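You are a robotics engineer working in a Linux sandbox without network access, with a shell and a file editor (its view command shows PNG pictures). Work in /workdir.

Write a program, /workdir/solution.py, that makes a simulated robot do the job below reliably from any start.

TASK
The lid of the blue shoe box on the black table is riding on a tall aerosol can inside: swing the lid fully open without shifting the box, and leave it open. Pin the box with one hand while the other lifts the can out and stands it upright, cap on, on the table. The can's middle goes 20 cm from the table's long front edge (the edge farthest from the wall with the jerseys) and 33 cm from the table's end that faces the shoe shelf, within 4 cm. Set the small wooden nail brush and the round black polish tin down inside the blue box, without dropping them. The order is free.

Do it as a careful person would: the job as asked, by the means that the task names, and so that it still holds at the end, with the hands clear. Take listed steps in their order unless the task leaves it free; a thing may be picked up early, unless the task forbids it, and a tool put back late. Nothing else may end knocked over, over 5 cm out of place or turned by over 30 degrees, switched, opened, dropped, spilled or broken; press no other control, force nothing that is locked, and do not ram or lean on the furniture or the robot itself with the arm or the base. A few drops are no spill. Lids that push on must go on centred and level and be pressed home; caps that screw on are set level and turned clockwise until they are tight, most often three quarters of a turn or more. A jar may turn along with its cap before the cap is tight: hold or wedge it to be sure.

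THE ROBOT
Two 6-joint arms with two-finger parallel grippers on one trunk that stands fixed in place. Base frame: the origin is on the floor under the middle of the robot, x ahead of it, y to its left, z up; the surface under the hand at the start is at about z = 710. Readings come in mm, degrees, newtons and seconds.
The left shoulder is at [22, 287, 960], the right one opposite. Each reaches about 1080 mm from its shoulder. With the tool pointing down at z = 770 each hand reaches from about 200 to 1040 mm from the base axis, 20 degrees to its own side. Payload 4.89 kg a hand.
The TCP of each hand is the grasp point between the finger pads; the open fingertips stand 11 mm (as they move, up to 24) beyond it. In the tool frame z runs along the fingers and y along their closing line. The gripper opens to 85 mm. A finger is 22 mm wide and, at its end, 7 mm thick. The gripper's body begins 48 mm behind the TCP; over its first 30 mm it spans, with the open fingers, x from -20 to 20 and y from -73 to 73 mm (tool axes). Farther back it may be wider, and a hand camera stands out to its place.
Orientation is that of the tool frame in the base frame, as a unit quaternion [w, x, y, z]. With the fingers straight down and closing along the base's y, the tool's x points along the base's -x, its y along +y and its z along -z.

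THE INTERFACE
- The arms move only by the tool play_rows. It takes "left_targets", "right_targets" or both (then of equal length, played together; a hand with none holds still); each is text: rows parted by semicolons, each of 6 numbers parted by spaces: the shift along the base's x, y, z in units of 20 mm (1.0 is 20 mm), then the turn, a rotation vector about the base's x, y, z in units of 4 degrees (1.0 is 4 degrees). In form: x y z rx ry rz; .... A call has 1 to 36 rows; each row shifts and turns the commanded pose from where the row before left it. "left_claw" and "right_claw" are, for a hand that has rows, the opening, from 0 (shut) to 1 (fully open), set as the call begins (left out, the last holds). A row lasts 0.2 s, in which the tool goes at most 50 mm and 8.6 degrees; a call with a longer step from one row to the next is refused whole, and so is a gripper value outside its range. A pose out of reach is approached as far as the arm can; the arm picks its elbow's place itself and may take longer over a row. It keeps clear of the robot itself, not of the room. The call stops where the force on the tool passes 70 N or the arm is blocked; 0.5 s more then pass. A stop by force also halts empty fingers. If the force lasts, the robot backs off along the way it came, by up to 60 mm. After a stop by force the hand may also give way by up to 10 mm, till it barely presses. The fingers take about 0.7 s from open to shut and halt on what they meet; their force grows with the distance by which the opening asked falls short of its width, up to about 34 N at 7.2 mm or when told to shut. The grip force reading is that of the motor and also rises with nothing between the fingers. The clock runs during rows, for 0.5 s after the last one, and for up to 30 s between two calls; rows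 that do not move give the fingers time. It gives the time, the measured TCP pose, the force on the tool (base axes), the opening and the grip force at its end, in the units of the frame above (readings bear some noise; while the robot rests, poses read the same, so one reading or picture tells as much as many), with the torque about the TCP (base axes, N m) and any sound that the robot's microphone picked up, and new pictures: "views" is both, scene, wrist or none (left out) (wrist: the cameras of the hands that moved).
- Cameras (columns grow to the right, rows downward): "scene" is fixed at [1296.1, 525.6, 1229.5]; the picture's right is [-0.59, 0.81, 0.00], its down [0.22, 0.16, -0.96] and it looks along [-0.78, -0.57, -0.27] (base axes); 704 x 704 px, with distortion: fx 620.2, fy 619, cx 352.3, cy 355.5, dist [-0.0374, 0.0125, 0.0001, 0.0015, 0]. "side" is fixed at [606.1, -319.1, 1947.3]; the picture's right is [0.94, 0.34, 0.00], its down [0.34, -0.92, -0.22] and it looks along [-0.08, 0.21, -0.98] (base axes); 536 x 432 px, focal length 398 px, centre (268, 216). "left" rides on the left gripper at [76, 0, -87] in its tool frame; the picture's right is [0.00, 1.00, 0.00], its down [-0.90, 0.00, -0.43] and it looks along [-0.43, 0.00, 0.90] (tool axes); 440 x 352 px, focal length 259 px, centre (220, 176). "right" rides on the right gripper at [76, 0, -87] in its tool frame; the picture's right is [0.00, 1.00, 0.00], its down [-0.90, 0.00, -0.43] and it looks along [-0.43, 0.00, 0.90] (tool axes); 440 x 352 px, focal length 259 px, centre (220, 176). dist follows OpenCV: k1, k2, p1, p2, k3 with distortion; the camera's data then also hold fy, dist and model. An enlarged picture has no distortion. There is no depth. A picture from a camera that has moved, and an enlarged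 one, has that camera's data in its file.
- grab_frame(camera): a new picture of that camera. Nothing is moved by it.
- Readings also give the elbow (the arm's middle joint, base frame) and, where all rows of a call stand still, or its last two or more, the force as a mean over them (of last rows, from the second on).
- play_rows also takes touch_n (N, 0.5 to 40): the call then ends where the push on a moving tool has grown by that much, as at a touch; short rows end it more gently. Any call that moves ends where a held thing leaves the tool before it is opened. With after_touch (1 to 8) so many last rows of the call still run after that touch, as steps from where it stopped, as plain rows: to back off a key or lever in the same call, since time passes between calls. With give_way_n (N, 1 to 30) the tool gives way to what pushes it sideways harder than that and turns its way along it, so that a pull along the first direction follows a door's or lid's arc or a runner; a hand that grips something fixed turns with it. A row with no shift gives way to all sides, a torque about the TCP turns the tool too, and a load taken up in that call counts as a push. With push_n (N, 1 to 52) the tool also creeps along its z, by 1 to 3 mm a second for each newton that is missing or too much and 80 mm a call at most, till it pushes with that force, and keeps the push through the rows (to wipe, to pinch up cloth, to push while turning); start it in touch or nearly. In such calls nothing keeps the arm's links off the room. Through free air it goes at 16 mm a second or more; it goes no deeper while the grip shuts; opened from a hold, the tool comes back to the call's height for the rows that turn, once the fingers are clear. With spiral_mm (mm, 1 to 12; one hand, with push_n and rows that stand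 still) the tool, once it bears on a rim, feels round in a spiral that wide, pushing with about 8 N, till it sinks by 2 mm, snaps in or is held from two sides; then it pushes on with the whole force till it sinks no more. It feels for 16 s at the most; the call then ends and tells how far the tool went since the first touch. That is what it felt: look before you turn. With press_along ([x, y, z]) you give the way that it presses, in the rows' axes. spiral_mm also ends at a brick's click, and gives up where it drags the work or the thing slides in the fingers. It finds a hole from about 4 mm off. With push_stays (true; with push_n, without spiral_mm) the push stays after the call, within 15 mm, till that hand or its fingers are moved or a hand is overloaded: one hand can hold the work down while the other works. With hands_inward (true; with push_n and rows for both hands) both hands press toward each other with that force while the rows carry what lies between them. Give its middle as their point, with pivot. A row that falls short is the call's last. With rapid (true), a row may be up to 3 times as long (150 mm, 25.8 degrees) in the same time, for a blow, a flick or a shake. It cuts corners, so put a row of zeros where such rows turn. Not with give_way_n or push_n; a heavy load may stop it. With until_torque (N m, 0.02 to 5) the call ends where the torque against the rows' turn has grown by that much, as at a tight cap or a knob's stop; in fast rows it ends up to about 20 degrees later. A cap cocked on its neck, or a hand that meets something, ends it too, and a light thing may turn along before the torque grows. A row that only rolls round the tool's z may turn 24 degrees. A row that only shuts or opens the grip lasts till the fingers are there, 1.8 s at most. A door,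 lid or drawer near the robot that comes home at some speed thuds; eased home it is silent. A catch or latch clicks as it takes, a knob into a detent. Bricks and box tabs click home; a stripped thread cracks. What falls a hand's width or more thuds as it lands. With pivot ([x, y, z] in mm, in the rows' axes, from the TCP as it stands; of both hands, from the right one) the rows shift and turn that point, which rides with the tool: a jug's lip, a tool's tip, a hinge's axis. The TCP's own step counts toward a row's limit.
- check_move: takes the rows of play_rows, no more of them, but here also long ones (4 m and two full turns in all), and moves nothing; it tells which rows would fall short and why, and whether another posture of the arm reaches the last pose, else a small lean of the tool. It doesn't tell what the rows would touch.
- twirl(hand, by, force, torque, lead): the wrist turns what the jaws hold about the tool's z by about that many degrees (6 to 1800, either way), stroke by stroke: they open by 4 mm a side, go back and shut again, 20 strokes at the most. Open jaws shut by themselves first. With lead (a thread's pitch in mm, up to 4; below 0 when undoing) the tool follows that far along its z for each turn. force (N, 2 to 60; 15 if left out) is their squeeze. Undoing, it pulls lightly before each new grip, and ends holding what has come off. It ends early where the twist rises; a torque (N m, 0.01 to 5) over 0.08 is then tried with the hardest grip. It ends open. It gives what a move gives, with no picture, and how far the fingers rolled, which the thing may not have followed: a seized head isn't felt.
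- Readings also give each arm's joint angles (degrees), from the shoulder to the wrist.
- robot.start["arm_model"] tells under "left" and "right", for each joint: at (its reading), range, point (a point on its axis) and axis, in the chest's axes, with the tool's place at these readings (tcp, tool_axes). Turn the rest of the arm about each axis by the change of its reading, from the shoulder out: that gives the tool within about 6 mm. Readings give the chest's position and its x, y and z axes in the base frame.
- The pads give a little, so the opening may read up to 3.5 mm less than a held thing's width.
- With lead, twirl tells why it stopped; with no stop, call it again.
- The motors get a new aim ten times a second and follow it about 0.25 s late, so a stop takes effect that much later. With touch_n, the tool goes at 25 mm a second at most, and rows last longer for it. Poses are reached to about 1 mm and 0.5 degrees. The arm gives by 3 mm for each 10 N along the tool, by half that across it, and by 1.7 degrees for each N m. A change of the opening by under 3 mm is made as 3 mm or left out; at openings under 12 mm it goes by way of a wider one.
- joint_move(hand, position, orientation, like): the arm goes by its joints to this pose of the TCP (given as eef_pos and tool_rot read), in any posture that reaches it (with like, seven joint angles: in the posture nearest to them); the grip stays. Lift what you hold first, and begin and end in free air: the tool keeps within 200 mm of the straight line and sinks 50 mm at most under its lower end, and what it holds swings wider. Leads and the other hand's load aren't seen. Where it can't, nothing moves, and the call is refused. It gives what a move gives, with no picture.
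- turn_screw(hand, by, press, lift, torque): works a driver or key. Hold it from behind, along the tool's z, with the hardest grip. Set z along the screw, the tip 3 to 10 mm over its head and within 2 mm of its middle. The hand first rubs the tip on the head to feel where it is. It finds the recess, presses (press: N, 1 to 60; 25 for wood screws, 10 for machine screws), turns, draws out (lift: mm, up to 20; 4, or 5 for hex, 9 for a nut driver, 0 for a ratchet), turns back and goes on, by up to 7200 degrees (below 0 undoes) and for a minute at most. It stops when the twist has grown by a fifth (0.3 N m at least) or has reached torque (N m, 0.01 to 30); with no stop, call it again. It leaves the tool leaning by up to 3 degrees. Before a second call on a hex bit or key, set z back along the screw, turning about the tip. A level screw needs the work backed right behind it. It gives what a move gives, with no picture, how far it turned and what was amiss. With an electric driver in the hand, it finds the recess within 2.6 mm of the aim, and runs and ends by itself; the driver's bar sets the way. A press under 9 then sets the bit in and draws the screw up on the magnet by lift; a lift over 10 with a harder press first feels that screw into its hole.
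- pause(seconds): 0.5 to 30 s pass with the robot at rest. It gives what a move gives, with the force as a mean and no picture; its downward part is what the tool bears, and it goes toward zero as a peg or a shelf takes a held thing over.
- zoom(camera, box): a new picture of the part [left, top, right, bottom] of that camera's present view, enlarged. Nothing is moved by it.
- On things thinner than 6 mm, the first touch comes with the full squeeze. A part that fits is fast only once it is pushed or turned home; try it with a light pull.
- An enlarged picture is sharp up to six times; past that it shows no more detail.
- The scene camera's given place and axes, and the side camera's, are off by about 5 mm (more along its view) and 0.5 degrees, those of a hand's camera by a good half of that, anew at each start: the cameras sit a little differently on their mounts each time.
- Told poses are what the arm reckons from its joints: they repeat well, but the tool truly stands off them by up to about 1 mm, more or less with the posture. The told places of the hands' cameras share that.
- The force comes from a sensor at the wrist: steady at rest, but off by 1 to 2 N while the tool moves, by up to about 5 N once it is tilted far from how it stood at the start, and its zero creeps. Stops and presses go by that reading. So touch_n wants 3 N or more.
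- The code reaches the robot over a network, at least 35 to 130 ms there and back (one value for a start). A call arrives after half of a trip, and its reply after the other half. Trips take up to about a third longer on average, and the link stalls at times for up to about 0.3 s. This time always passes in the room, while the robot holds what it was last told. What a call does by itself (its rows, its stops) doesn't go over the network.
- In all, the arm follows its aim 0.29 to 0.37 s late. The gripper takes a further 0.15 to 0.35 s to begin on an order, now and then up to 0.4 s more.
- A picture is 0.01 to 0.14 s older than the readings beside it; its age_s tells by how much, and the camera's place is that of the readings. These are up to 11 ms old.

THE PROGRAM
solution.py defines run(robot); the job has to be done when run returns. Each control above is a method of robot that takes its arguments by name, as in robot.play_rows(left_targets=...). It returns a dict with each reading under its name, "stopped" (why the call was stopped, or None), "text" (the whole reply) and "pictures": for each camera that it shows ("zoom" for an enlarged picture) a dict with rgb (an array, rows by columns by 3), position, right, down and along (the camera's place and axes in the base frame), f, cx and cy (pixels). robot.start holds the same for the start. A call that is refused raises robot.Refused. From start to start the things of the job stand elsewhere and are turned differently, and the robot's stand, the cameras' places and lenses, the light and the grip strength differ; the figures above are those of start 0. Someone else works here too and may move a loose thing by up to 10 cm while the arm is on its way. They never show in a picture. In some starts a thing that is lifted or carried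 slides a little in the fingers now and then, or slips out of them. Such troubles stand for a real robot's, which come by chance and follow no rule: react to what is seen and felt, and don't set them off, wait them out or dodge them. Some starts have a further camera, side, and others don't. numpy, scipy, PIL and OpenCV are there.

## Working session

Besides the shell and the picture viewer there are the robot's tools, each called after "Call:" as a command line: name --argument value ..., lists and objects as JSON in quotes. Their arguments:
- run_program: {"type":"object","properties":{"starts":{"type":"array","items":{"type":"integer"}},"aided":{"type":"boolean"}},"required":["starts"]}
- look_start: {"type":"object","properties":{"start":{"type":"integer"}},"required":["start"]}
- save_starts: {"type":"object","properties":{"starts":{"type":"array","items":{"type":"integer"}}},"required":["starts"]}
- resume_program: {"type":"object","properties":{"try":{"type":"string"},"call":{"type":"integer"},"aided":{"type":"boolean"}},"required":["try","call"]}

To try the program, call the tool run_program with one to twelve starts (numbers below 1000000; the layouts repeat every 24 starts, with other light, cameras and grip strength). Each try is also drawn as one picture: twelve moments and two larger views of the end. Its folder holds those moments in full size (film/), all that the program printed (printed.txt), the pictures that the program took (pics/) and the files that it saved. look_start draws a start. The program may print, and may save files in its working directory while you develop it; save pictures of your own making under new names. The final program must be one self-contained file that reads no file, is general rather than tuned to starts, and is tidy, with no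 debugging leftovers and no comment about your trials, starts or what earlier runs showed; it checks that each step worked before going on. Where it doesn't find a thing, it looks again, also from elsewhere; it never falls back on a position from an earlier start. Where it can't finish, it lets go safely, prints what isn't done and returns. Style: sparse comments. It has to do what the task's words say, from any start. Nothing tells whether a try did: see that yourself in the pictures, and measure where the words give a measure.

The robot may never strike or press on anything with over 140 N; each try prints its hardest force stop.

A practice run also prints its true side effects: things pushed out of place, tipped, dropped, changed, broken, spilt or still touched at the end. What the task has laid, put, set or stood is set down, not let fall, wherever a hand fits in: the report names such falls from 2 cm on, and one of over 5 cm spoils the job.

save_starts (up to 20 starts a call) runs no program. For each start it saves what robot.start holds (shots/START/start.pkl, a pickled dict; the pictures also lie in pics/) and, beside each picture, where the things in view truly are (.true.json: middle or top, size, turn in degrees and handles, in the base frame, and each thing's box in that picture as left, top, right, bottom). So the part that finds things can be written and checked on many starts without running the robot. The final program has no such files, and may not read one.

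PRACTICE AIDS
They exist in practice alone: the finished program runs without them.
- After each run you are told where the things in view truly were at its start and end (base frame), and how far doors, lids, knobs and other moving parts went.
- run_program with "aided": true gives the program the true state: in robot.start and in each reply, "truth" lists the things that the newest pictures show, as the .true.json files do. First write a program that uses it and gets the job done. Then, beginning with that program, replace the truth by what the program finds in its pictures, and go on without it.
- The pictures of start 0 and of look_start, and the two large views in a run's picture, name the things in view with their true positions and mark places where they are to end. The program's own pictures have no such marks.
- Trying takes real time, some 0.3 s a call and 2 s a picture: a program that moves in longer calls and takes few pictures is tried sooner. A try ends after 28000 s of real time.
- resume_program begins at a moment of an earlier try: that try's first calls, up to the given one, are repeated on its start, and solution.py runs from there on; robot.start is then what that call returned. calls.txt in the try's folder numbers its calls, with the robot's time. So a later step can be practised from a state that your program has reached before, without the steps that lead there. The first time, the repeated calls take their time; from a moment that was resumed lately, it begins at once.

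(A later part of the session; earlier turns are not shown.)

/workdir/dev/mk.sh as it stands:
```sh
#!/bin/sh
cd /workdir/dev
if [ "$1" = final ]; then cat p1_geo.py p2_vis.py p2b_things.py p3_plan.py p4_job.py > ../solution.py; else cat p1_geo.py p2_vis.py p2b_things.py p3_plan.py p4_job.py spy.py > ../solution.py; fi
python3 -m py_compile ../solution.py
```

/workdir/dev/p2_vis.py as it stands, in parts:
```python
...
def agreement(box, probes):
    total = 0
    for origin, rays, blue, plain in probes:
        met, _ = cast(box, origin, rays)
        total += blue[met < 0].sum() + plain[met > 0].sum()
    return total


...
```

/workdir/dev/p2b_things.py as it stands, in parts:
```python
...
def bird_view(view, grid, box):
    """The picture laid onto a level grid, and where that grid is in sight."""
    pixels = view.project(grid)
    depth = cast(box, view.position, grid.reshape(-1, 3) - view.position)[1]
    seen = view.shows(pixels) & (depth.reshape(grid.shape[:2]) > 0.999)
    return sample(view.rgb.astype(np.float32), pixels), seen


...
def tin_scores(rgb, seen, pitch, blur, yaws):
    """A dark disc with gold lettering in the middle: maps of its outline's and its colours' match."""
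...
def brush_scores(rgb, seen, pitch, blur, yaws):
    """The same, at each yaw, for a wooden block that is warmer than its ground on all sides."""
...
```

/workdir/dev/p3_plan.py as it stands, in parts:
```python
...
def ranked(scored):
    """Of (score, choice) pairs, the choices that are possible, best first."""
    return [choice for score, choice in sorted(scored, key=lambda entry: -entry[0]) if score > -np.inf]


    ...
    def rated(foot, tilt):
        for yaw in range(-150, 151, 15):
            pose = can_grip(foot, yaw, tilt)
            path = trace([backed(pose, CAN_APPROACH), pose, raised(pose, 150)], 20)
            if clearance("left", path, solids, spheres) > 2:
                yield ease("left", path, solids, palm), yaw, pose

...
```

```bash
cd /workdir && sed -n 480,960p solution.py
```

```text
def rough_box(views, lid):
    """The box's place and turn that best explain the colours in the views."""
    votes = 0
    for view, height in product(views, (60, 120, 180)):
        grid = plane_grid((350, -600), (1100, 600), TABLE_Z + height, 10)
        pixels = view.project(grid)
        votes = votes + 1.0 * (sample(blueness(view.rgb), pixels) > 0.2) * view.shows(pixels)
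    middle = grid.reshape(-1, 3)[ndimage.gaussian_filter(votes, 7).argmax(), :2]
    probes = colour_probes(views, middle)

    def climb(box, steps):
        score = agreement(box, probes)
        for step in steps:
            for change in np.vstack([np.eye(3, 4), -np.eye(3, 4)]) * [step, step, step / 4, 0]:
                trial = ShoeBox(*(box + change))
                score, box = max((score, box), (agreement(trial, probes), trial))
        return score, box

    starts = sorted(climb(ShoeBox(*middle, yaw, lid), (32, 32, 16)) for yaw in range(0, 360, 30))
    return max(climb(box, (16, 16, 8, 8, 4)) for _, box in starts[-3:])[1]


def refit_box(box, views):
    """The box near its last place, with its lid at whatever angle, and the views' support."""
    probes, images = colour_probes(views, box), [warmth(view.rgb) for view in views]
    box = max((box._replace(lid=lid) for lid in range(0, 171, 5)), key=lambda box: agreement(box, probes))
    box = max((box._replace(lid=box.lid + change) for change in range(-16, 17, 2)),
              key=lambda box: box_support(box, views, images)[1])
    return fit_box(box, views, reaches=(8, 4, 3))[:2]


# ---------------------------------------------------------------- finding the other things

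OUTLINE_HEIGHT = {"tin": 23.0, "brush": 32.0}


def grid_around(middle, reach, pitch):
    return plane_grid(middle[:2] - reach, middle[:2] + reach, middle[2], pitch)


def bird_view(view, grid, box):
    """The picture laid onto a level grid, and where that grid is in sight."""
    pixels = view.project(grid)
    depth = cast(box, view.position, grid.reshape(-1, 3) - view.position)[1]
    seen = view.shows(pixels) & (depth.reshape(grid.shape[:2]) > 0.999)
    return sample(view.rgb.astype(np.float32), pixels), seen


def slope(image):
    return np.gradient(image, axis=-2) + 1j * np.gradient(image, axis=-1)


def falling(image, noise):
    """The way the image falls, as complex numbers whose size saturates at 1."""
    rise = slope(image)
    return -rise / (np.abs(rise) + noise)


def edge_directions(rgb, seen, blur=0.7):
    """Edge normals at twice their angle, as complex numbers whose size saturates at 1."""
    doubled = (slope(np.log(channels(rgb, blur) + 25)) ** 2).sum(0)
    grain = np.percentile(np.abs(doubled[seen]), 40) if seen.any() else 0
    return seen * doubled / (np.abs(doubled) + 6 * grain + 1e-9)


def template(name, yaw, pitch, width):
    """Around a thing, the distance beyond its outline, a band along that, and the way outward."""
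    core = solid_of(name, Place(np.zeros(3), yaw))
    size = pitch * np.ceil(((np.abs(core.axes) @ core.half)[:2] + core.rounding + 3 * width) / pitch)
    patch = plane_grid(-size, size + pitch / 2, 0, pitch)
    beyond = distance_to(core._replace(rounding=0), patch) - core.rounding
    return beyond, np.exp(-(beyond / width) ** 2), slope(beyond)


def mean_over(image, weights):
    weights = weights / np.abs(weights).sum()
    parts = (np.real, np.imag) if np.iscomplexobj(weights) else (np.real,)
    return sum(cv2.filter2D(part(image).astype(np.float32), -1, part(weights).astype(np.float32),
                            borderType=cv2.BORDER_CONSTANT) for part in parts)


def ramp(values, low, high):
    return np.clip((values - low) / (high - low), 0, 1)


def peak_of(scores, grid, yaws):
    turn, *cell = np.unravel_index(np.argmax(scores), np.shape(scores))
    return np.max(scores), Place(at_height(grid[tuple(cell)], TABLE_Z), yaws[turn])


def find_table(views, box):
    """How well the views show the table's outline, and its place."""
    pitch, yaws = 4.0, np.arange(-12, 12.1, 0.5)
    grid = plane_grid((100, -1000), (1150, 1000), TABLE_Z, pitch)
    laid = [bird_view(view, grid, box) for view in views]
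    edges = sum(edge_directions(*each) for each in laid) / np.maximum(sum(seen for _, seen in laid), 1)
    templates = (template("table", yaw, pitch, pitch) for yaw in yaws)
    return peak_of([mean_over(edges, band * outward ** 2) for _, band, outward in templates], grid, yaws)


def tin_scores(rgb, seen, pitch, blur, yaws):
    """A dark disc with gold lettering in the middle: maps of its outline's and its colours' match."""
    beyond, band, outward = template("tin", 0, pitch, max(pitch, 1.5))
    rim = abs(beyond + 5) < 3
    gold = ramp(ndimage.white_tophat(warmth(rgb), int(18 / pitch)), 8, 25)
    lettered = ramp(mean_over(gold, beyond < -14) - mean_over(gold, rim) / 2, 0.03, 0.2)
    dark = mean_over(seen * ramp(rgb[..., 0], 200, 150), rim)
    return [(mean_over(edge_directions(rgb, seen, blur), band * outward ** 2), lettered * dark ** 2)]


def brush_scores(rgb, seen, pitch, blur, yaws):
    """The same, at each yaw, for a wooden block that is warmer than its ground on all sides."""
    warm = warmth(rgb)
    fall = falling(ndimage.gaussian_filter(warm, 1.5 / pitch), 3 * pitch) * seen
    for yaw in yaws:
        beyond, band, outward = template("brush", yaw, pitch, 2.5)
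        side = np.round((np.angle(outward, deg=True) - yaw) / 90) % 4
        yield (np.min([mean_over(fall, band * outward * (side == k)) for k in range(4)], 0),
               mean_over(ramp(warm, 25, 45), beyond < -3) ** 3)


def find_lying(name, view, box, middle, reach):
    """How well the view shows the tin or the brush within reach of a point, and its place."""
    def search(middle, reach, pitch, yaws, colour_weight):
        border = int(60 / pitch)
        inner = np.s_[border:-border, border:-border]
        grid = grid_around(middle + OUTLINE_HEIGHT[name] * UP, reach + border * pitch, pitch)
        blur = 0.7 * max(1, (view.position[2] - TABLE_Z) / view.focal[0] / pitch)
        maps = (tin_scores if name == "tin" else brush_scores)(*bird_view(view, grid, box), pitch, blur, yaws)
        scores = [(outline * colour ** colour_weight)[inner] for outline, colour in maps]
        score, (foot, yaw) = peak_of(scores, grid[inner], yaws)
        return score, Place(foot + WALL * box.holds(foot) * UP, yaw if name == "brush" else 0)

    score, rough = search(middle, reach, 2.0, np.arange(0, 180, 7.5), 1)
    return score, search(rough.foot, 7, 0.7, rough.yaw + np.arange(-5, 6), 0)[1]


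def find_can(view, box, middle, reach):
    """How well the view shows the cap of an upright can within reach of a point, and its place.

    The cap, yellow or bleached by the light, ends at the far half of its top rim and at the
    near half of its lower rim.
    """
    pitch, scores, colour = 1.2, 1, 0
    beyond, band, outward = template("can", 0, pitch, 2.0)
    for depth, tint, noise, facing in ((2, yellowness, 0.01, -1), (CAP_HEIGHT - 1, warmth, 4, 1)):
        grid = grid_around(middle + (SHAPES["can"].height - depth) * UP, reach + 40, pitch)
        rgb, seen = bird_view(view, grid, box)
        red, green, blue = channels(rgb)
        half = facing * seen * ((view.position - grid) @ [1, -1j, 0])
        rims = [mean_over(fall * ((fall * half).real > 0), band * outward)
                for fall in (falling(tint(rgb), noise), falling(red + green - blue, 6))]
        scores = scores * np.sqrt(2 * np.max(rims, 0, initial=0))
        bleached = ramp(green, 190, 210) * ramp(green / (red + 1), 0.92, 0.96)
        colour = np.maximum(colour, np.maximum(ramp(yellowness(rgb), 0.18, 0.3), bleached))
    score, (foot, _) = peak_of([scores * mean_over(colour, beyond < -3)], grid, [0])
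    return score, Place(foot + WALL * box.holds(foot) * UP, 0)


# ---------------------------------------------------------------- planning

STRADDLE_DEPTH, STRADDLE_ENTRY = 16.0, 60.0
LID_TIPS_FROM, LID_TIPS_BY, LID_PLAY = 88.0, 128.0, 5.5
SLOPES, SKEWS = np.arange(4, 40, 7), np.arange(-40, 41, 8)


def straddle(box, end, radius, flip, slope, skew):
    """The pose in which the open fingers loosely fork the lid's edge at one end of the box."""
    hinge, axes = box.lid_frame()
    outward, along_hinge, normal = axes.T
    pointing = mix(mix(-end * along_hinge, heading(box.yaw), skew), -UP, slope)
    turn = tool_axes(pointing, flip * np.cross(pointing, outward))
    across = unit(pointing - (pointing @ outward) * outward)
    sine, cosine = across @ normal, abs(across @ along_hinge)
    corner = hinge + axes @ [radius, end * LID_V, LID_ABOVE if sine > 0 else -LID_BELOW]
    inward = turn[:, 1] * np.sign(turn[:, 1] @ normal) * (-1 if sine > 0 else 1)
    depth = STRADDLE_DEPTH + 12 * abs(sine)
    span = (LID_ABOVE + LID_BELOW + depth * abs(sine)) / cosine
    tip = corner + depth * across + span / 2 * inward
    return tip - fingertip(FULL_OPENING) * pointing, turn


def cheapest_track(costs):
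    """The cheapest way through a stack of cost grids, by one cell at most from grid to grid."""
    totals = [costs[0]]
    for cost in costs[1:]:
        totals.append(cost + ndimage.minimum_filter(totals[-1], 3, mode="nearest"))
    cells = [np.unravel_index(totals[-1].argmin(), totals[-1].shape)]
    for total in totals[-2::-1]:
        apart = np.abs(np.indices(total.shape) - np.reshape(cells[-1], (2, 1, 1))).max(0)
        cells.append(np.unravel_index(np.where(apart > 1, np.inf, total).argmin(), total.shape))
    return totals[-1].min(), cells[::-1]


def straddle_costs(hand, box, poses, solids):
    """The lid lies on one finger while it rises and on the other once it has tipped over."""
    leans = [-LID_PLAY] * bool(box.lid < LID_TIPS_BY) + [LID_PLAY] * bool(box.lid > LID_TIPS_FROM)
    lids = [box._replace(lid=box.lid + lean).lid_solid() for lean in leans]
    joints, centres, radii = swept(hand, poses, hand_spheres(FULL_OPENING))
    behind_pads = radii > 7
    radial, _, across = (np.array([axes[:, 2] for _, axes in poses]) @ box.lid_frame()[1]).T
    return (np.exp((12 - gaps_to(solids, centres, radii)) / 5)
            + np.exp((5 - gaps_to(lids, centres[:, behind_pads], radii[behind_pads])) / 3)
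            + np.exp(-joint_room(joints) / 4)
            + 0.1 * radial ** 2 + (3.0 if len(lids) == 2 else 0.3) * across ** 2)


def lid_swings(box, final, solids):
    """Ways to swing the lid to the final angle, best first, as (hand, path)."""
    stages = [(box._replace(lid=angle), 0) for angle in np.linspace(box.lid, final, 12)]
    stages = [(box, STRADDLE_ENTRY), *stages, (stages[-1][0], STRADDLE_ENTRY)]
    spheres = hand_spheres(FULL_OPENING)
    swings = []
    for end, radius, flip in product((1, -1), (205, 185, 165, 145), (1, -1)):
        options = [[backed(straddle(stage, end, radius, flip, *aim), back)
                    for aim in product(SLOPES, SKEWS)] for stage, back in stages]
        for hand in SIDE:
            costs = [straddle_costs(hand, stage, poses, solids).reshape(len(SLOPES), len(SKEWS))
                     for (stage, _), poses in zip(stages, options)]
            total, cells = cheapest_track(costs)
            cells[0], cells[-1] = cells[1], cells[-2]
            path = [poses[i * len(SKEWS) + j] for poses, (i, j) in zip(options, cells)]
            if total < 30 and clearance(hand, path, solids, spheres) > 2:
                swings.append((-total, (hand, path)))
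    return ranked(swings)


def arm_solids(hand, pose):
    _, centres, radii = swept(hand, [pose], hand_spheres(FULL_OPENING))
    return [Solid(centre, np.eye(3), 0.8 * radius * UP, radius)
            for centre, radius in zip(centres[0], radii) if radius > 10]


def held_spheres(name, place, pose):
    """Spheres in the tool frame over a thing that is gripped at this pose."""
    length, width, height, _ = SHAPES[name]
    radius = width / 2
    if name == "can":
        offsets = np.linspace(radius / 2, height - radius / 2, 9)[:, None] * UP
    else:
        offsets = np.linspace(-1, 1, 3)[:, None] * (length / 2 - radius) * heading(place.yaw)
        offsets = offsets + height / 2 * UP
    centres = (place.foot + offsets - pose[0]) @ pose[1]
    return np.column_stack([centres, np.full(len(centres), radius)])


def ease(hand, path, solids, spheres):
    """A score that grows with the room around a path and in the joints; -inf if there is none."""
    gap = clearance(hand, path, solids, spheres)
    if gap < 4:
        return -np.inf
    return min(gap, 30) + min(joint_room(posture(hand, path)[0]).min(), 20) / 2


def ranked(scored):
    """Of (score, choice) pairs, the choices that are possible, best first."""
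    return [choice for score, choice in sorted(scored, key=lambda entry: -entry[0]) if score > -np.inf]


def best(scored):
    return next(iter(ranked(scored)), None)


def route(hand, start, goal, solids, spheres):
    """A clear path between two poses along which the wrist stays within its range."""
    def crossing(a, b):
        joints = posture(hand, [a, b])[0]
        if np.isnan(joints).any():
            return [a, b]
        count = 2 + int(np.abs(joints[1] - joints[0]).max() / 25)
        return [(a[0] + k * (b[0] - a[0]), axes_at(hand, joints[0] + k * (joints[1] - joints[0])))
                for k in np.linspace(0, 1, count)]

    def via(pose, height, pull):
        inward = unit(at_height(arm_base(hand) - pose[0], 0))
        return at_height(pose[0], max(pose[0][2], TABLE_Z + height)) + pull * inward, pose[1]

    joints, *body = swept(hand, [start, goal], spheres)
    least_room = min(0, joint_room(joints).min()) - 2
    wanted = min(30, gaps_to(solids, *body).min() - 1)
    found = []
    for pulls in ((0, 0), (80, 0), (0, 80), (80, 80), (-80, 0), (0, -80), (180, 0), (0, 180)):
        for height in (0, 220, 290, 360, 430, 520):
            middle = crossing(via(start, height, pulls[0]), via(goal, height, pulls[1]))
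            poses = [start, *middle, goal]
            joints, *body = swept(hand, trace(poses, 15, 5), spheres)
            if joint_room(joints).min() < least_room or np.abs(np.diff(joints, axis=0)).max() > 60:
                continue
            gap = gaps_to(solids, *body).min()
            if gap >= wanted:
                return poses
            if gap > min(4, wanted - 2):
                found.append((gap, poses))
    return best(found)


def gaze(hand, target, distance, tilt, roll=0.0):
    """The pose that points the fingers at a target from the side of the arm's base."""
    x, y, _ = target - arm_base(hand)
    return backed((target, downward(np.degrees(np.arctan2(y, x)), tilt) @ level_axes(roll)), distance)


def rest_pose(hand):
    return np.array([400.0, 360.0 * SIDE[hand], TABLE_Z + 570]), downward(0, 8)


CAN_GRIP_HEIGHT, CAN_APPROACH = 141.0, 75.0
WIDE = {"can": FULL_OPENING, "tin": FULL_OPENING, "brush": 66.0}
HOVER, POISED, AROUND = 170.0, 50.0, 10.0
Grip = namedtuple("Grip", "hand turn tilt lean")


def top_grip(name, place, grip):
    """The pose that holds the tin or the brush with the fingertips just off the surface."""
    axes = downward(place.yaw + grip.turn, grip.tilt)
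    axes = axes @ Rotation.from_euler("x", grip.lean, degrees=True).as_matrix()
    width = SHAPES[name].width
    lowest = np.abs(axes[2]) @ [11, width / 2 + 7, fingertip(width)]
    return place.foot + (lowest + 3.5) * UP, axes


def rate_pick(name, place, grip, solids):
    spheres = hand_spheres(WIDE[name])
    pose = top_grip(name, place, grip)
    path = trace([backed(pose, HOVER), pose], 20)
    score = ease(grip.hand, path, solids, spheres)
    if score > -np.inf:
        score += 2 * min(clearance(grip.hand, path, solids, spheres), 12)
    score -= abs(grip.tilt) + abs(grip.lean) + pose[1][0, 0]
    return score - np.linalg.norm(pose[0] - arm_base(grip.hand)) / 20


def plan_pick(name, place, feet, solids):
    """A grip that takes the tin or the brush to one of the feet; slanted only if it has to be."""
    @cache
    def arrives(grip):
        return plan_set_down(name, grip, feet, solids) is not None

    turns = np.arange(-180, 180, 15) if name == "tin" else (0, 180)
    leans = (0,) if name == "tin" else (0, 8, -8, 16, -16, 24, -24)
    grips = map(Grip._make, product(SIDE, turns, (0, 15, -15, 30, -30), leans))
    grips = ranked((rate_pick(name, place, grip, solids), grip) for grip in grips)
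    return next((grip for grip in grips if arrives(grip._replace(turn=0))), None)


def plan_slide(name, place, solids):
    """For a thing with no room for a grip: a hand and the poses between which it draws it out."""
    def room(shift):
        points = placed(load, [(place.foot + shift, np.eye(3))])[0]
        return min(np.min(distance_to(solid, points + height * UP) - load[:, 3])
                   for solid in solids for height in (0, 60, 120, 180))

    load = held_spheres(name, place, (place.foot, np.eye(3)))
    # Drawn sideways, the brush would tip and jam.
    yaws = [yaw for yaw in range(0, 360, 15) if name == "tin" or (yaw + 30) % 180 <= 60]
    shifts = [by * heading(place.yaw + yaw) for by, yaw in product((30, 50, 80, 120), yaws)]
    shift = best((min(room(shift), 70) - np.linalg.norm(shift) / 5, shift) for shift in shifts
                 if min(room(part * shift) for part in (0.2, 0.4, 0.6, 0.8)) > min(room(0) - 1, 10))
    if shift is None:
        return None
    contact = place.foot + SHAPES[name].height * UP
    scored = []
    for hand, yaw, tilt in product(SIDE, range(-180, 180, 15), (0, 12, -12, 25, -25, 45, -45)):
        axes = downward(yaw, tilt)
        start = contact - axes @ [11 * np.sign(tilt), 0, fingertip(0)], axes
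        end = start[0] + shift, axes
        path = trace([backed(start, HOVER), start, end, backed(end, HOVER)], 20)
        scored.append((ease(hand, path, solids, hand_spheres(0)) - abs(tilt), (hand, start, end)))
    return best(scored)


def plan_set_down(name, grip, feet, solids):
    """Of the (foot, bonus) choices, where and how to set down the tin or the brush."""
    spheres = hand_spheres(WIDE[name])
    scored = []
    for (foot, bonus), yaw in product(feet, np.arange(-180, 180, 15)):
        place = Place(foot, yaw)
        pose = top_grip(name, place, grip)
        path = trace([raised(pose, HOVER), pose], 20)
        load = held_spheres(name, place, pose)
        centres = placed(load, path)
        room = min((distance_to(solid, centres) - load[:, 3]).min() for solid in solids)
        if room > 10:
            score = ease(grip.hand, path, solids, spheres) + min(room, 35) + bonus
            scored.append((score - pose[1][0, 0], place))
    return best(scored)


def can_grip(foot, yaw, tilt):
    """A side grip on the body, between the cap and the box's rim, with the camera on top."""
    return foot + CAN_GRIP_HEIGHT * UP, downward(yaw, tilt) @ level_axes(180)


def pin_poses(box, can_foot, solids):
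    """Where the right hand's shut fingers can bear down on the rim, away from the can, best first."""
    rim_u, rim_v = BOX_U - WALL / 2, BOX_V - WALL / 2
    spots = [(u, s * rim_v, 90) for u in (-60, 0, 60) for s in (1, -1)]
    spots += [(rim_u, v, 0) for v in (-135, 135)]
    scored = []
    for (u, v, across), turn in product(spots, (0, 180)):
        tip = box.point(u, v, BOX_HEIGHT)
        pose = tip + fingertip(0) * UP, downward(box.yaw + across + turn)
        score = ease("right", trace([raised(pose, 120), pose]), solids, hand_spheres(0))
        score += min(np.linalg.norm((tip - can_foot)[:2]), 200) / 5 - (tip[1] - can_foot[1]) / 10
        scored.append((score, pose))
    return ranked(scored)


def plan_can(can, goal, solids):
    """The left hand's poses to take the can and to stand it, and the height to carry it at."""
    spheres = hand_spheres(FULL_OPENING)
    palm = spheres[spheres[:, 3] > 10]

    def rated(foot, tilt):
        for yaw in range(-150, 151, 15):
            pose = can_grip(foot, yaw, tilt)
            path = trace([backed(pose, CAN_APPROACH), pose, raised(pose, 150)], 20)
            if clearance("left", path, solids, spheres) > 2:
                yield ease("left", path, solids, palm), yaw, pose

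    def room(foot):
        axis = foot + np.linspace(0, 300, 31)[:, None] * UP
        return min(distance_to(solid, axis).min() for solid in solids) - SHAPES["can"].rounding

    feet = [goal] + [goal + by * heading(yaw) for by in (8, 16, 24) for yaw in range(0, 360, 30)]
    foot = max(feet, key=lambda foot: min(room(foot), 18) - np.linalg.norm(foot - goal) / 4)
    pairs = ranked((a + b - abs(take - stand) / 30 + tilt, (start, end)) for tilt in (68, 58)
                   for (a, take, start), (b, stand, end) in product(rated(can.foot, tilt), rated(foot, tilt))
                   if abs(take - stand) < 170)
    for (start, end), lift in product(pairs[:60], (160, 210, 260)):
        loaded = np.vstack([spheres, held_spheres("can", can, start)])
        path = trace([raised(start, lift), raised(end, lift)], 15, 5)
        if clearance("left", path, solids, loaded) > min(10, room(foot) - 2):
            return start, end, lift
    return None


# ---------------------------------------------------------------- the robot

STILL = "0 0 0 0 0 0"


class Body:
    """Moves the hands through absolute poses and takes calibrated pictures."""

    def __init__(self, robot):
        self.robot = robot
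        self.reading = robot.start
        self.mounts = {hand: np.zeros(6) for hand in SIDE}

    def pose(self, hand):
        w, x, y, z = self.reading[f"{hand}_tool_rot"]
        return np.array(self.reading[f"{hand}_eef_pos"]), Rotation.from_quat([x, y, z, w]).as_matrix()

    def opening(self, hand):
        return self.reading[f"{hand}_gripper_width"]

    def force(self, hand):
        return np.array(self.reading[f"{hand}_ft_force"])

    def rows(self, hand, poses, step, turn):
        path = trace([self.pose(hand), *poses], step, turn)
        return [" ".join(f"{value:.4f}" for value in np.r_[(p1 - p0) / 20, turn_between(r0, r1) / 4])
                for (p0, r0), (p1, r1) in zip(path, path[1:])]

    def play(self, hand, rows, **options):
        """True if all rows were played, False if something stopped the hand."""
        for first in range(0, len(rows), 36):
            targets = {f"{hand}_targets": "; ".join(rows[first:first + 36])}
            self.reading = self.robot.play_rows(**targets, **options)
            if self.reading["stopped"] or "out of reach" in self.reading["text"]:
                return False
        return True

    def try_move(self, hand, poses, step=30.0, turn=7.0, **options):
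        return self.play(hand, self.rows(hand, poses, step, turn) + [STILL], **options)

    def move(self, hand, poses, step=30.0, turn=7.0):
        if not self.try_move(hand, poses, step, turn):
```

```bash
cd /workdir && sed -n 960,1381p solution.py
```

```text
        if not self.try_move(hand, poses, step, turn):
            raise Trouble(f"the {hand} hand was held up: {self.reading['stopped'] or 'out of reach'}")

    def can_follow(self, hand, poses):
        rows = "; ".join(self.rows(hand, poses, 1000, 90)[:36])
        return "fall short" not in self.robot.check_move(**{f"{hand}_targets": rows})["text"]

    def set_opening(self, hand, opening):
        if abs(self.opening(hand) - opening) > 1:
            self.play(hand, [STILL] * 6, **{f"{hand}_claw": opening / FULL_OPENING})

    def lower(self, hand, pose):
        """Go down until something bears the hand or its load; how far above the pose that was."""
        if self.try_move(hand, [raised(pose, 10)], step=5, touch_n=4):
            self.try_move(hand, [raised(pose, -8)], step=1.2, touch_n=4)
        return self.pose(hand)[0][2] - pose[0][2]

    def view(self, camera):
        picture = self.robot.grab_frame(camera=camera)["pictures"][camera]
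        return View.of(picture, camera).adjusted(self.mounts)


# ---------------------------------------------------------------- the job

SMALL_THINGS = ("tin", "brush")
SURE = {"can": 0.45, "tin": 0.3, "brush": 0.35, "table": 0.3, "box": 0.4}
ATTEMPTS = 4
LID_NOT_OPEN = "the lid is not fully open"
Load = namedtuple("Load", "name spheres taken_at")


class Job:
    def __init__(self, robot):
        self.body = Body(robot)
        self.troubles = (Trouble, ValueError, robot.Refused)
        self.box = None
        self.table = None
        self.places = {}
        self.loads = {}

    # Getting about

    def solids(self, *left_out):
        parts = {name: [solid_of(name, place)] for name, place in self.places.items()}
        parts.update(room=room_solids(self.table), walls=self.box.walls(), lid=[self.box.lid_solid()])
        return [solid for name, part in parts.items() if name not in left_out for solid in part]

    def way_to(self, hand, goal):
        solids = self.solids() + arm_solids(OTHER[hand], self.body.pose(OTHER[hand]))
        spheres = hand_spheres(self.body.opening(hand))
        if hand in self.loads:
            spheres = np.vstack([spheres, self.loads[hand].spheres])
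        return route(hand, self.body.pose(hand), goal, solids, spheres)

    def travel(self, hand, goal):
        if len(trace([self.body.pose(hand), goal], 3, 1)) == 2:
            return
        way = self.way_to(hand, goal)
        if way is None:
            raise Trouble(f"no clear way for the {hand} hand")
        self.body.move(hand, way[1:])

    def rest(self, *hands):
        for hand in hands or SIDE:
            self.travel(hand, rest_pose(hand))

    # Looking

    def survey(self):
        """Find the box and the table, and from views of the box how the hand cameras sit."""
        body = self.body
        views = [View.of(body.robot.start["pictures"][hand], hand) for hand in SIDE]
        for shift in (0 * UP, 100 * AHEAD, 80 * UP):
            for hand in SIDE:
                position, axes = rest_pose(hand)
                body.move(hand, [(position + shift, axes)])
            views += [body.view(hand) for hand in SIDE]
            box = rough_box([*views, body.view("scene")], LID_ON_CAN)
            box, support, _ = fit_box(box, views, list(SIDE))
            score, table = find_table(views[2:], box)
            if support.min() > SURE["box"] and score > SURE["table"]:
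                break
        else:
            raise Trouble("the box on its table is nowhere to be seen")
        self.box, self.table = box, table
        overviews = views[2:]
        for hand in SIDE:
            for roll in (-90, 0, 90):
                way = self.way_to(hand, gaze(hand, box.point(0, 0, BOX_HEIGHT), 340, 22, roll))
                if way and body.try_move(hand, way[1:]):
                    views.append(body.view(hand))
            self.rest(hand)
        self.box, _, body.mounts = fit_box(box, views, list(SIDE))
        _, self.table = find_table([view.adjusted(body.mounts) for view in overviews], self.box)

    def look_at_box(self):
        """Find the box and its lid anew; False if the box is not where it was."""
        views = [self.body.view(hand) for hand in SIDE]
        box, support = refit_box(self.box, views)
        as_known = box_support(self.box, views, [warmth(view.rgb) for view in views])
        if (as_known > np.maximum(0.75 * support, SURE["box"])).all():
            return True
        if support.min() < SURE["box"]:
            self.rest()
            views = [self.body.view(hand) for hand in SIDE]
            box, support = refit_box(rough_box([*views, self.body.view("scene")], self.box.lid), views)
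        if support.min() < SURE["box"]:
            raise Trouble("the box is not clearly seen")
        stayed = all(np.linalg.norm(box.point(0, v, 0) - self.box.point(0, v, 0)) < 8
                     for v in (BOX_V, -BOX_V))
        self.box = (self.box if stayed else box)._replace(lid=min(box.lid, LID_OPEN))
        return stayed

    def look(self, name, hand, middle, reach=130, strictness=1.0):
        """Look for a thing around a point and note its place; False if it isn't seen."""
        find = find_can if name == "can" else partial(find_lying, name)
        score, place = find(self.body.view(hand), self.box, middle, reach)
        free = all(distance_to(solid, place.foot) > 10 for solid in room_solids(self.table))
        if score < strictness * SURE[name] or not free:
            return False
        near = self.places.get(name, place).yaw
        self.places[name] = place._replace(yaw=near + (place.yaw - near + 90) % 180 - 90)
        return True

    def look_from_rest(self, name, hand):
        """Look over the whole table, and more closely at what only might be the thing."""
        self.rest()
        reach = np.array([SHAPES["table"].length / 2 + 40, SHAPES["table"].width / 2])
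        look = partial(self.look, name, hand, table_point(self.table, *reach), reach)
        return look() or look(0.1) and self.look_closely(name, hand, self.places.pop(name).foot)

    def look_closely(self, name, hand, spot):
        self.rest(OTHER[hand])
        way = self.way_to(hand, gaze(hand, spot, 280 + SHAPES[name].height / 2, 12))
        return way and self.body.try_move(hand, way[1:]) and self.look(name, hand, spot, 220)

    def search(self, name):
        """Look over the whole table, into the box, and from closer by spot after spot."""
        spots = [table_point(self.table, x, y) for y in range(1150, 0, -200) for x in (130, 370)]
        wide = [partial(self.look_from_rest, name, hand) for hand in ("right", "left")]
        inside = [partial(self.look_closely, name, hand, self.box.point(30, 0, WALL)) for hand in SIDE]
        close = [partial(self.look_closely, name, "left" if spot[1] > 0 else "right", spot) for spot in spots]
        if not any(look() for look in (inside + wide if name == "can" else wide + inside) + close):
            self.places.pop(name, None)
            raise Trouble(f"the {name} is nowhere to be seen")
        self.rest()

    # Handling things

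    def grasp(self, name, hand):
        body, pose = self.body, self.body.pose(hand)
        body.set_opening(hand, 0)
        if abs(body.opening(hand) - SHAPES[name].width) > 6:
            body.set_opening(hand, WIDE[name])
            raise Trouble(f"the fingers missed the {name}")
        self.loads[hand] = Load(name, held_spheres(name, self.places.pop(name), pose), pose)

    def holds(self, hand):
        return hand in self.loads and self.body.opening(hand) > 10

    def check_hold(self, hand):
        if not self.holds(hand):
            raise Trouble(f"the {self.loads[hand].name} has slipped out of the fingers")

    def set_down(self, hand, pose):
        """Lower the load until it is borne, and let go."""
        self.check_hold(hand)
        early = self.body.lower(hand, pose)
        self.check_hold(hand)
        if early > 25:
            raise Trouble(f"the {self.loads[hand].name} met something on its way down")
        self.body.set_opening(hand, WIDE[self.loads.pop(hand).name])

    def bear_down(self, hand, pose, force):
        """Set the shut fingers on something and leave them pressing on it."""
        body = self.body
        self.travel(hand, backed(pose, 120))
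        body.set_opening(hand, 0)
        body.move(hand, [backed(pose, 20)])
        early = body.lower(hand, pose)
        if abs(early) > 6:
            raise Trouble(f"the {hand} fingers did not land where they should")
        body.play(hand, [STILL] * 8, push_n=force, press_along=[0, 0, -1], push_stays=True)

    def close_in(self, name, grip, wary):
        """Bring the open fingers around the tin or the brush; False if it isn't where it was."""
        body, hand = self.body, grip.hand

        def aim(distance):
            return backed(top_grip(name, self.places[name], grip), distance)

        def still_there(tolerance, strictness=1.0):
            before = self.places[name]
            if not self.look(name, hand, before.foot, strictness=strictness):
                return False
            now = self.places[name]
            return (np.linalg.norm(now.foot - before.foot) < tolerance and abs(now.yaw - before.yaw) < 12
                    and rate_pick(name, now, grip, self.solids(name)) > -np.inf)

        self.rest(OTHER[hand])
        self.travel(hand, aim(HOVER))
        expected = self.places[name]
        if not still_there(15):
            if self.places[name] is expected:
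                self.search(name)
            return False
        hover = aim(HOVER)
        body.set_opening(hand, WIDE[name])
        body.move(hand, [hover, aim(POISED)])
        if still_there(7):
            pose, sink = aim(0), partial(body.try_move, hand, step=5, touch_n=6)
            if (sink([aim(POISED - 10), aim(AROUND)]) and (not wary or still_there(10, 0.3))
                    and sink([pose])):
                return True
        body.move(hand, [backed(body.pose(hand), POISED), hover])
        return False

    def slide_out(self, name):
        """Draw a thing out of a tight place with the fingertips on its top."""
        body = self.body
        self.look_closely(name, "right", self.places[name].foot)
        plan = plan_slide(name, self.places[name], self.solids(name))
        if plan is None:
            raise Trouble(f"there is no room to take the {name}")
        hand, start, end = plan
        self.rest(OTHER[hand])
        self.bear_down(hand, start, 5)
        rows = body.rows(hand, [(at_height(end[0], body.pose(hand)[0][2]), end[1])], 5, 1)
        body.play(hand, rows + [STILL], push_n=5, press_along=[0, 0, -1], touch_n=15)
        end = body.pose(hand)
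        body.move(hand, [raised(end, 10), backed(end, HOVER)], step=20)
        body.set_opening(hand, FULL_OPENING)
        if not self.look(name, hand, at_height(end[0], TABLE_Z)):
            self.search(name)

    def pick(self, name, feet):
        for attempt in range(2 * ATTEMPTS):
            grip = plan_pick(name, self.places[name], feet, self.solids(name))
            if grip is None:
                self.slide_out(name)
            elif self.close_in(name, grip, wary=attempt < 3):
                pose = self.body.pose(grip.hand)
                self.grasp(name, grip.hand)
                self.body.move(grip.hand, [raised(pose, 8), backed(pose, HOVER)], step=20)
                self.check_hold(grip.hand)
                return grip
        raise Trouble(f"the fingers did not get around the {name}")

    def bring(self, name, feet):
        """Take the tin or the brush to the best of the (foot, bonus) choices."""
        grip = self.pick(name, feet)
        hand = grip.hand
        place = plan_set_down(name, grip, feet, self.solids())
        if place is None:
            raise Trouble(f"no room to set the {name} down")
        pose = top_grip(name, place, grip)
        self.travel(hand, raised(pose, HOVER))
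        self.set_down(hand, pose)
        self.body.move(hand, [raised(pose, HOVER)], step=20)
        self.body.set_opening(hand, FULL_OPENING)
        if not self.look(name, hand, place.foot):
            self.search(name)

    def plan_swing(self):
        """Where the arm can't follow the lid all the way, the lid sinks the rest by itself."""
        for final in (LID_OPEN - 4, LID_OPEN - 15, LID_TIPS_BY):
            for hand, path in lid_swings(self.box, final, self.solids("lid")):
                way = self.way_to(hand, path[0])
                if way and self.body.can_follow(hand, way[1:] + path[1:]):
                    return hand, way, path
        raise Trouble("there is no way to reach the lid")

    def plan_can(self, pin):
        return plan_can(self.places["can"], self.goal(), self.solids("can") + arm_solids("right", pin))

    def goal(self):
        return table_point(self.table, GOAL_FROM_FRONT, GOAL_FROM_END)

    def can_stands(self):
        can = self.places.get("can")
        return can is not None and np.linalg.norm(can.foot - self.goal()) < GOAL_TOLERANCE - 6

    def is_packed(self, name):
        return name in self.places and self.box.holds(self.places[name].foot)

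    # The steps

    def clear_away(self, name):
        """Move a thing aside if the open lid would come down over it or close to it."""
        def gap(solid, foot):
            return distance_to(solid, at_height(foot, solid.centre[2]))

        cover, now = self.box._replace(lid=180).lid_solid(), self.places[name].foot
        if gap(cover, now) > 100:
            return
        feet = [table_point(self.table, x, y) for x in range(100, 401, 50) for y in range(600, 1220, 50)]
        room = [min(gap(solid, foot) for solid in [cover, *self.solids(name, "lid")]) for foot in feet]
        self.bring(name, [(foot, min(free, 180) / 5 - np.linalg.norm(foot - now) / 20)
                          for foot, free in zip(feet, room) if free > 110])

    def open_lid(self):
        for step, name in product((self.search, self.clear_away), SMALL_THINGS):
            step(name)
        self.rest()
        hand, way, path = self.plan_swing()
        self.body.move(hand, way[1:])
        if not self.look_at_box():
            raise Trouble("the box has been moved")
        self.travel(hand, path[0])
        self.body.move(hand, path[1:], step=12, turn=4)
        self.box = self.box._replace(lid=LID_OPEN)
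        self.rest()
        self.look_at_box()

    def move_can(self):
        body = self.body
        self.search("can")
        if self.can_stands():
            return
        pins = pin_poses(self.box, self.places["can"].foot, self.solids("walls"))
        pin = next(filter(self.plan_can, pins), None)
        if pin is None:
            raise Trouble("no way to take the can")
        self.bear_down("right", pin, 7)
        for _ in range(ATTEMPTS):
            before, plan = self.places["can"].foot, self.plan_can(pin)
            if plan is None:
                raise Trouble("no way to take the can")
            start, end, lift = plan
            self.travel("left", backed(start, CAN_APPROACH))
            if not self.look("can", "left", before, strictness=0.75):
                raise Trouble("the can is not where it was")
            shift = self.places["can"].foot - before
            if np.linalg.norm(shift) < 8:
                break
        else:
            raise Trouble("the can does not keep still")
        start = start[0] + shift, start[1]
        body.move("left", [backed(start, CAN_APPROACH - 10), start], step=12)
        self.grasp("can", "left")
        body.move("left", [raised(start, 10), raised(start, lift)], step=20)
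        self.check_hold("left")
        body.move("left", [raised(end, lift)], step=20)
        self.set_down("left", end)
        body.move("left", [backed(body.pose("left"), CAN_APPROACH)], step=12)
        if not self.look("can", "left", self.goal(), strictness=0.75):
            raise Trouble("the can does not stand where it was set")
        body.move("right", [raised(pin, 120)])
        body.set_opening("right", FULL_OPENING)

    def pack(self, name):
        self.search(name)
        self.bring(name, [(self.box.point(u, v, WALL), min(abs(v), 70) / 5)
                          for u, v in product((-35, 0, 35), (-95, -70, -35, 0, 35, 70, 95))])

    # Seeing it through

    def let_go(self, hand):
        """Set down what the hand still holds, if possible where it was taken, and draw clear."""
        body = self.body
        if self.holds(hand):
            taken_at = self.loads[hand].taken_at
            with suppress(Trouble):
                self.travel(hand, raised(taken_at, HOVER))
            position, axes = body.pose(hand)
            body.lower(hand, (at_height(position, taken_at[0][2]), axes))
        if hand in self.loads:
            body.set_opening(hand, WIDE[self.loads.pop(hand).name])
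        if body.pose(hand)[0][2] < TABLE_Z + 400:
            body.try_move(hand, [backed(body.pose(hand), CAN_APPROACH)], step=12)
        body.set_opening(hand, FULL_OPENING)

    def undone(self):
        """What the latest sightings leave to be done, as words and the step that does it."""
        steps = {}
        if self.box is None or self.box.lid < LID_OPEN - 8:
            steps[LID_NOT_OPEN] = self.open_lid
        if not self.can_stands():
            steps["the can does not stand in its place"] = self.move_can
        for name in SMALL_THINGS:
            if not self.is_packed(name):
                steps[f"the {name} is not in the box"] = partial(self.pack, name)
        return steps

    def see_to(self, words):
        for _ in range(ATTEMPTS):
            if words not in self.undone():
                return
            try:
                self.undone()[words]()
            except self.troubles as trouble:
                print(f"Drawing back, as {trouble}.")
                for hand in SIDE:
                    self.let_go(hand)
                self.rest()
                self.look_at_box()

    def work(self):
        for words in self.undone():
            if words == LID_NOT_OPEN or self.box.lid > LID_TIPS_BY:
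                self.see_to(words)
        self.rest()

    def inspect(self):
        self.look_at_box()
        if self.can_stands() and not self.look("can", "left", self.goal(), strictness=0.75):
            del self.places["can"]

    def run(self):
        try:
            self.survey()
            self.work()
            self.inspect()
            self.work()
        except self.troubles as trouble:
            print(f"Giving up, as {trouble}.")
        for words in self.undone():
            print(f"Not done: {words}.")


def run(robot):
    Job(robot).run()
```

```bash
cd /workdir/dev && python3 - <<'EOF'
import re
def sub(fn, a, b):
    s=open(fn).read(); assert s.count(a)==1,(fn,a); open(fn,'w').write(s.replace(a,b))
sub('p2_vis.py','''    box = max((box._replace(lid=lid) for lid in range(0, 171, 5)), key=lambda box: agreement(box, probes))
''','''    box = max((box._replace(lid=lid) for lid in range(0, 171, 5)),
              key=lambda box: agreement(box, probes))
''')
sub('p2b_things.py','''        maps = (tin_scores if name == "tin" else brush_scores)(*bird_view(view, grid, box), pitch, blur, yaws)
''','''        laid = bird_view(view, grid, box)
        maps = tin_scores(*laid, pitch, blur) if name == "tin" else brush_scores(*laid, pitch, yaws)
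''')
sub('p2b_things.py','def tin_scores(rgb, seen, pitch, blur, yaws):','def tin_scores(rgb, seen, pitch, blur):')
sub('p2b_things.py','def brush_scores(rgb, seen, pitch, blur, yaws):','def brush_scores(rgb, seen, pitch, yaws):')
sub('p3_plan.py','''    pairs = ranked((a + b - abs(take - stand) / 30 + tilt, (start, end)) for tilt in (68, 58)
                   for (a, take, start), (b, stand, end) in product(rated(can.foot, tilt), rated(foot, tilt))
                   if abs(take - stand) < 170)
''','''    pairs = ranked(
        (a + b - abs(take - stand) / 30 + tilt, (start, end)) for tilt in (68, 58)
        for (a, take, start), (b, stand, end) in product(rated(can.foot, tilt), rated(foot, tilt))
        if abs(take - stand) < 170)
''')
sub('p4_job.py','''        close = [partial(self.look_closely, name, "left" if spot[1] > 0 else "right", spot) for spot in spots]
''','''        close = [partial(self.look_closely, name, "left" if spot[1] > 0 else "right", spot)
                 for spot in spots]
''')
EOF
./mk.sh final && cd .. && awk 'length>105{print FILENAME": "FNR": "length}' solution.py; python3 -m pyflakes solution.py 2>&1 | head; grep -n "open(\|np.load\|imread\|pickle" solution.py; cp solution.py dev/solution_final_v1.py; md5sum solution.py
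```

```text
python3.13: No module named pyflakes
deb994352cb969d9c28732aa1fcd7896  solution.py
```

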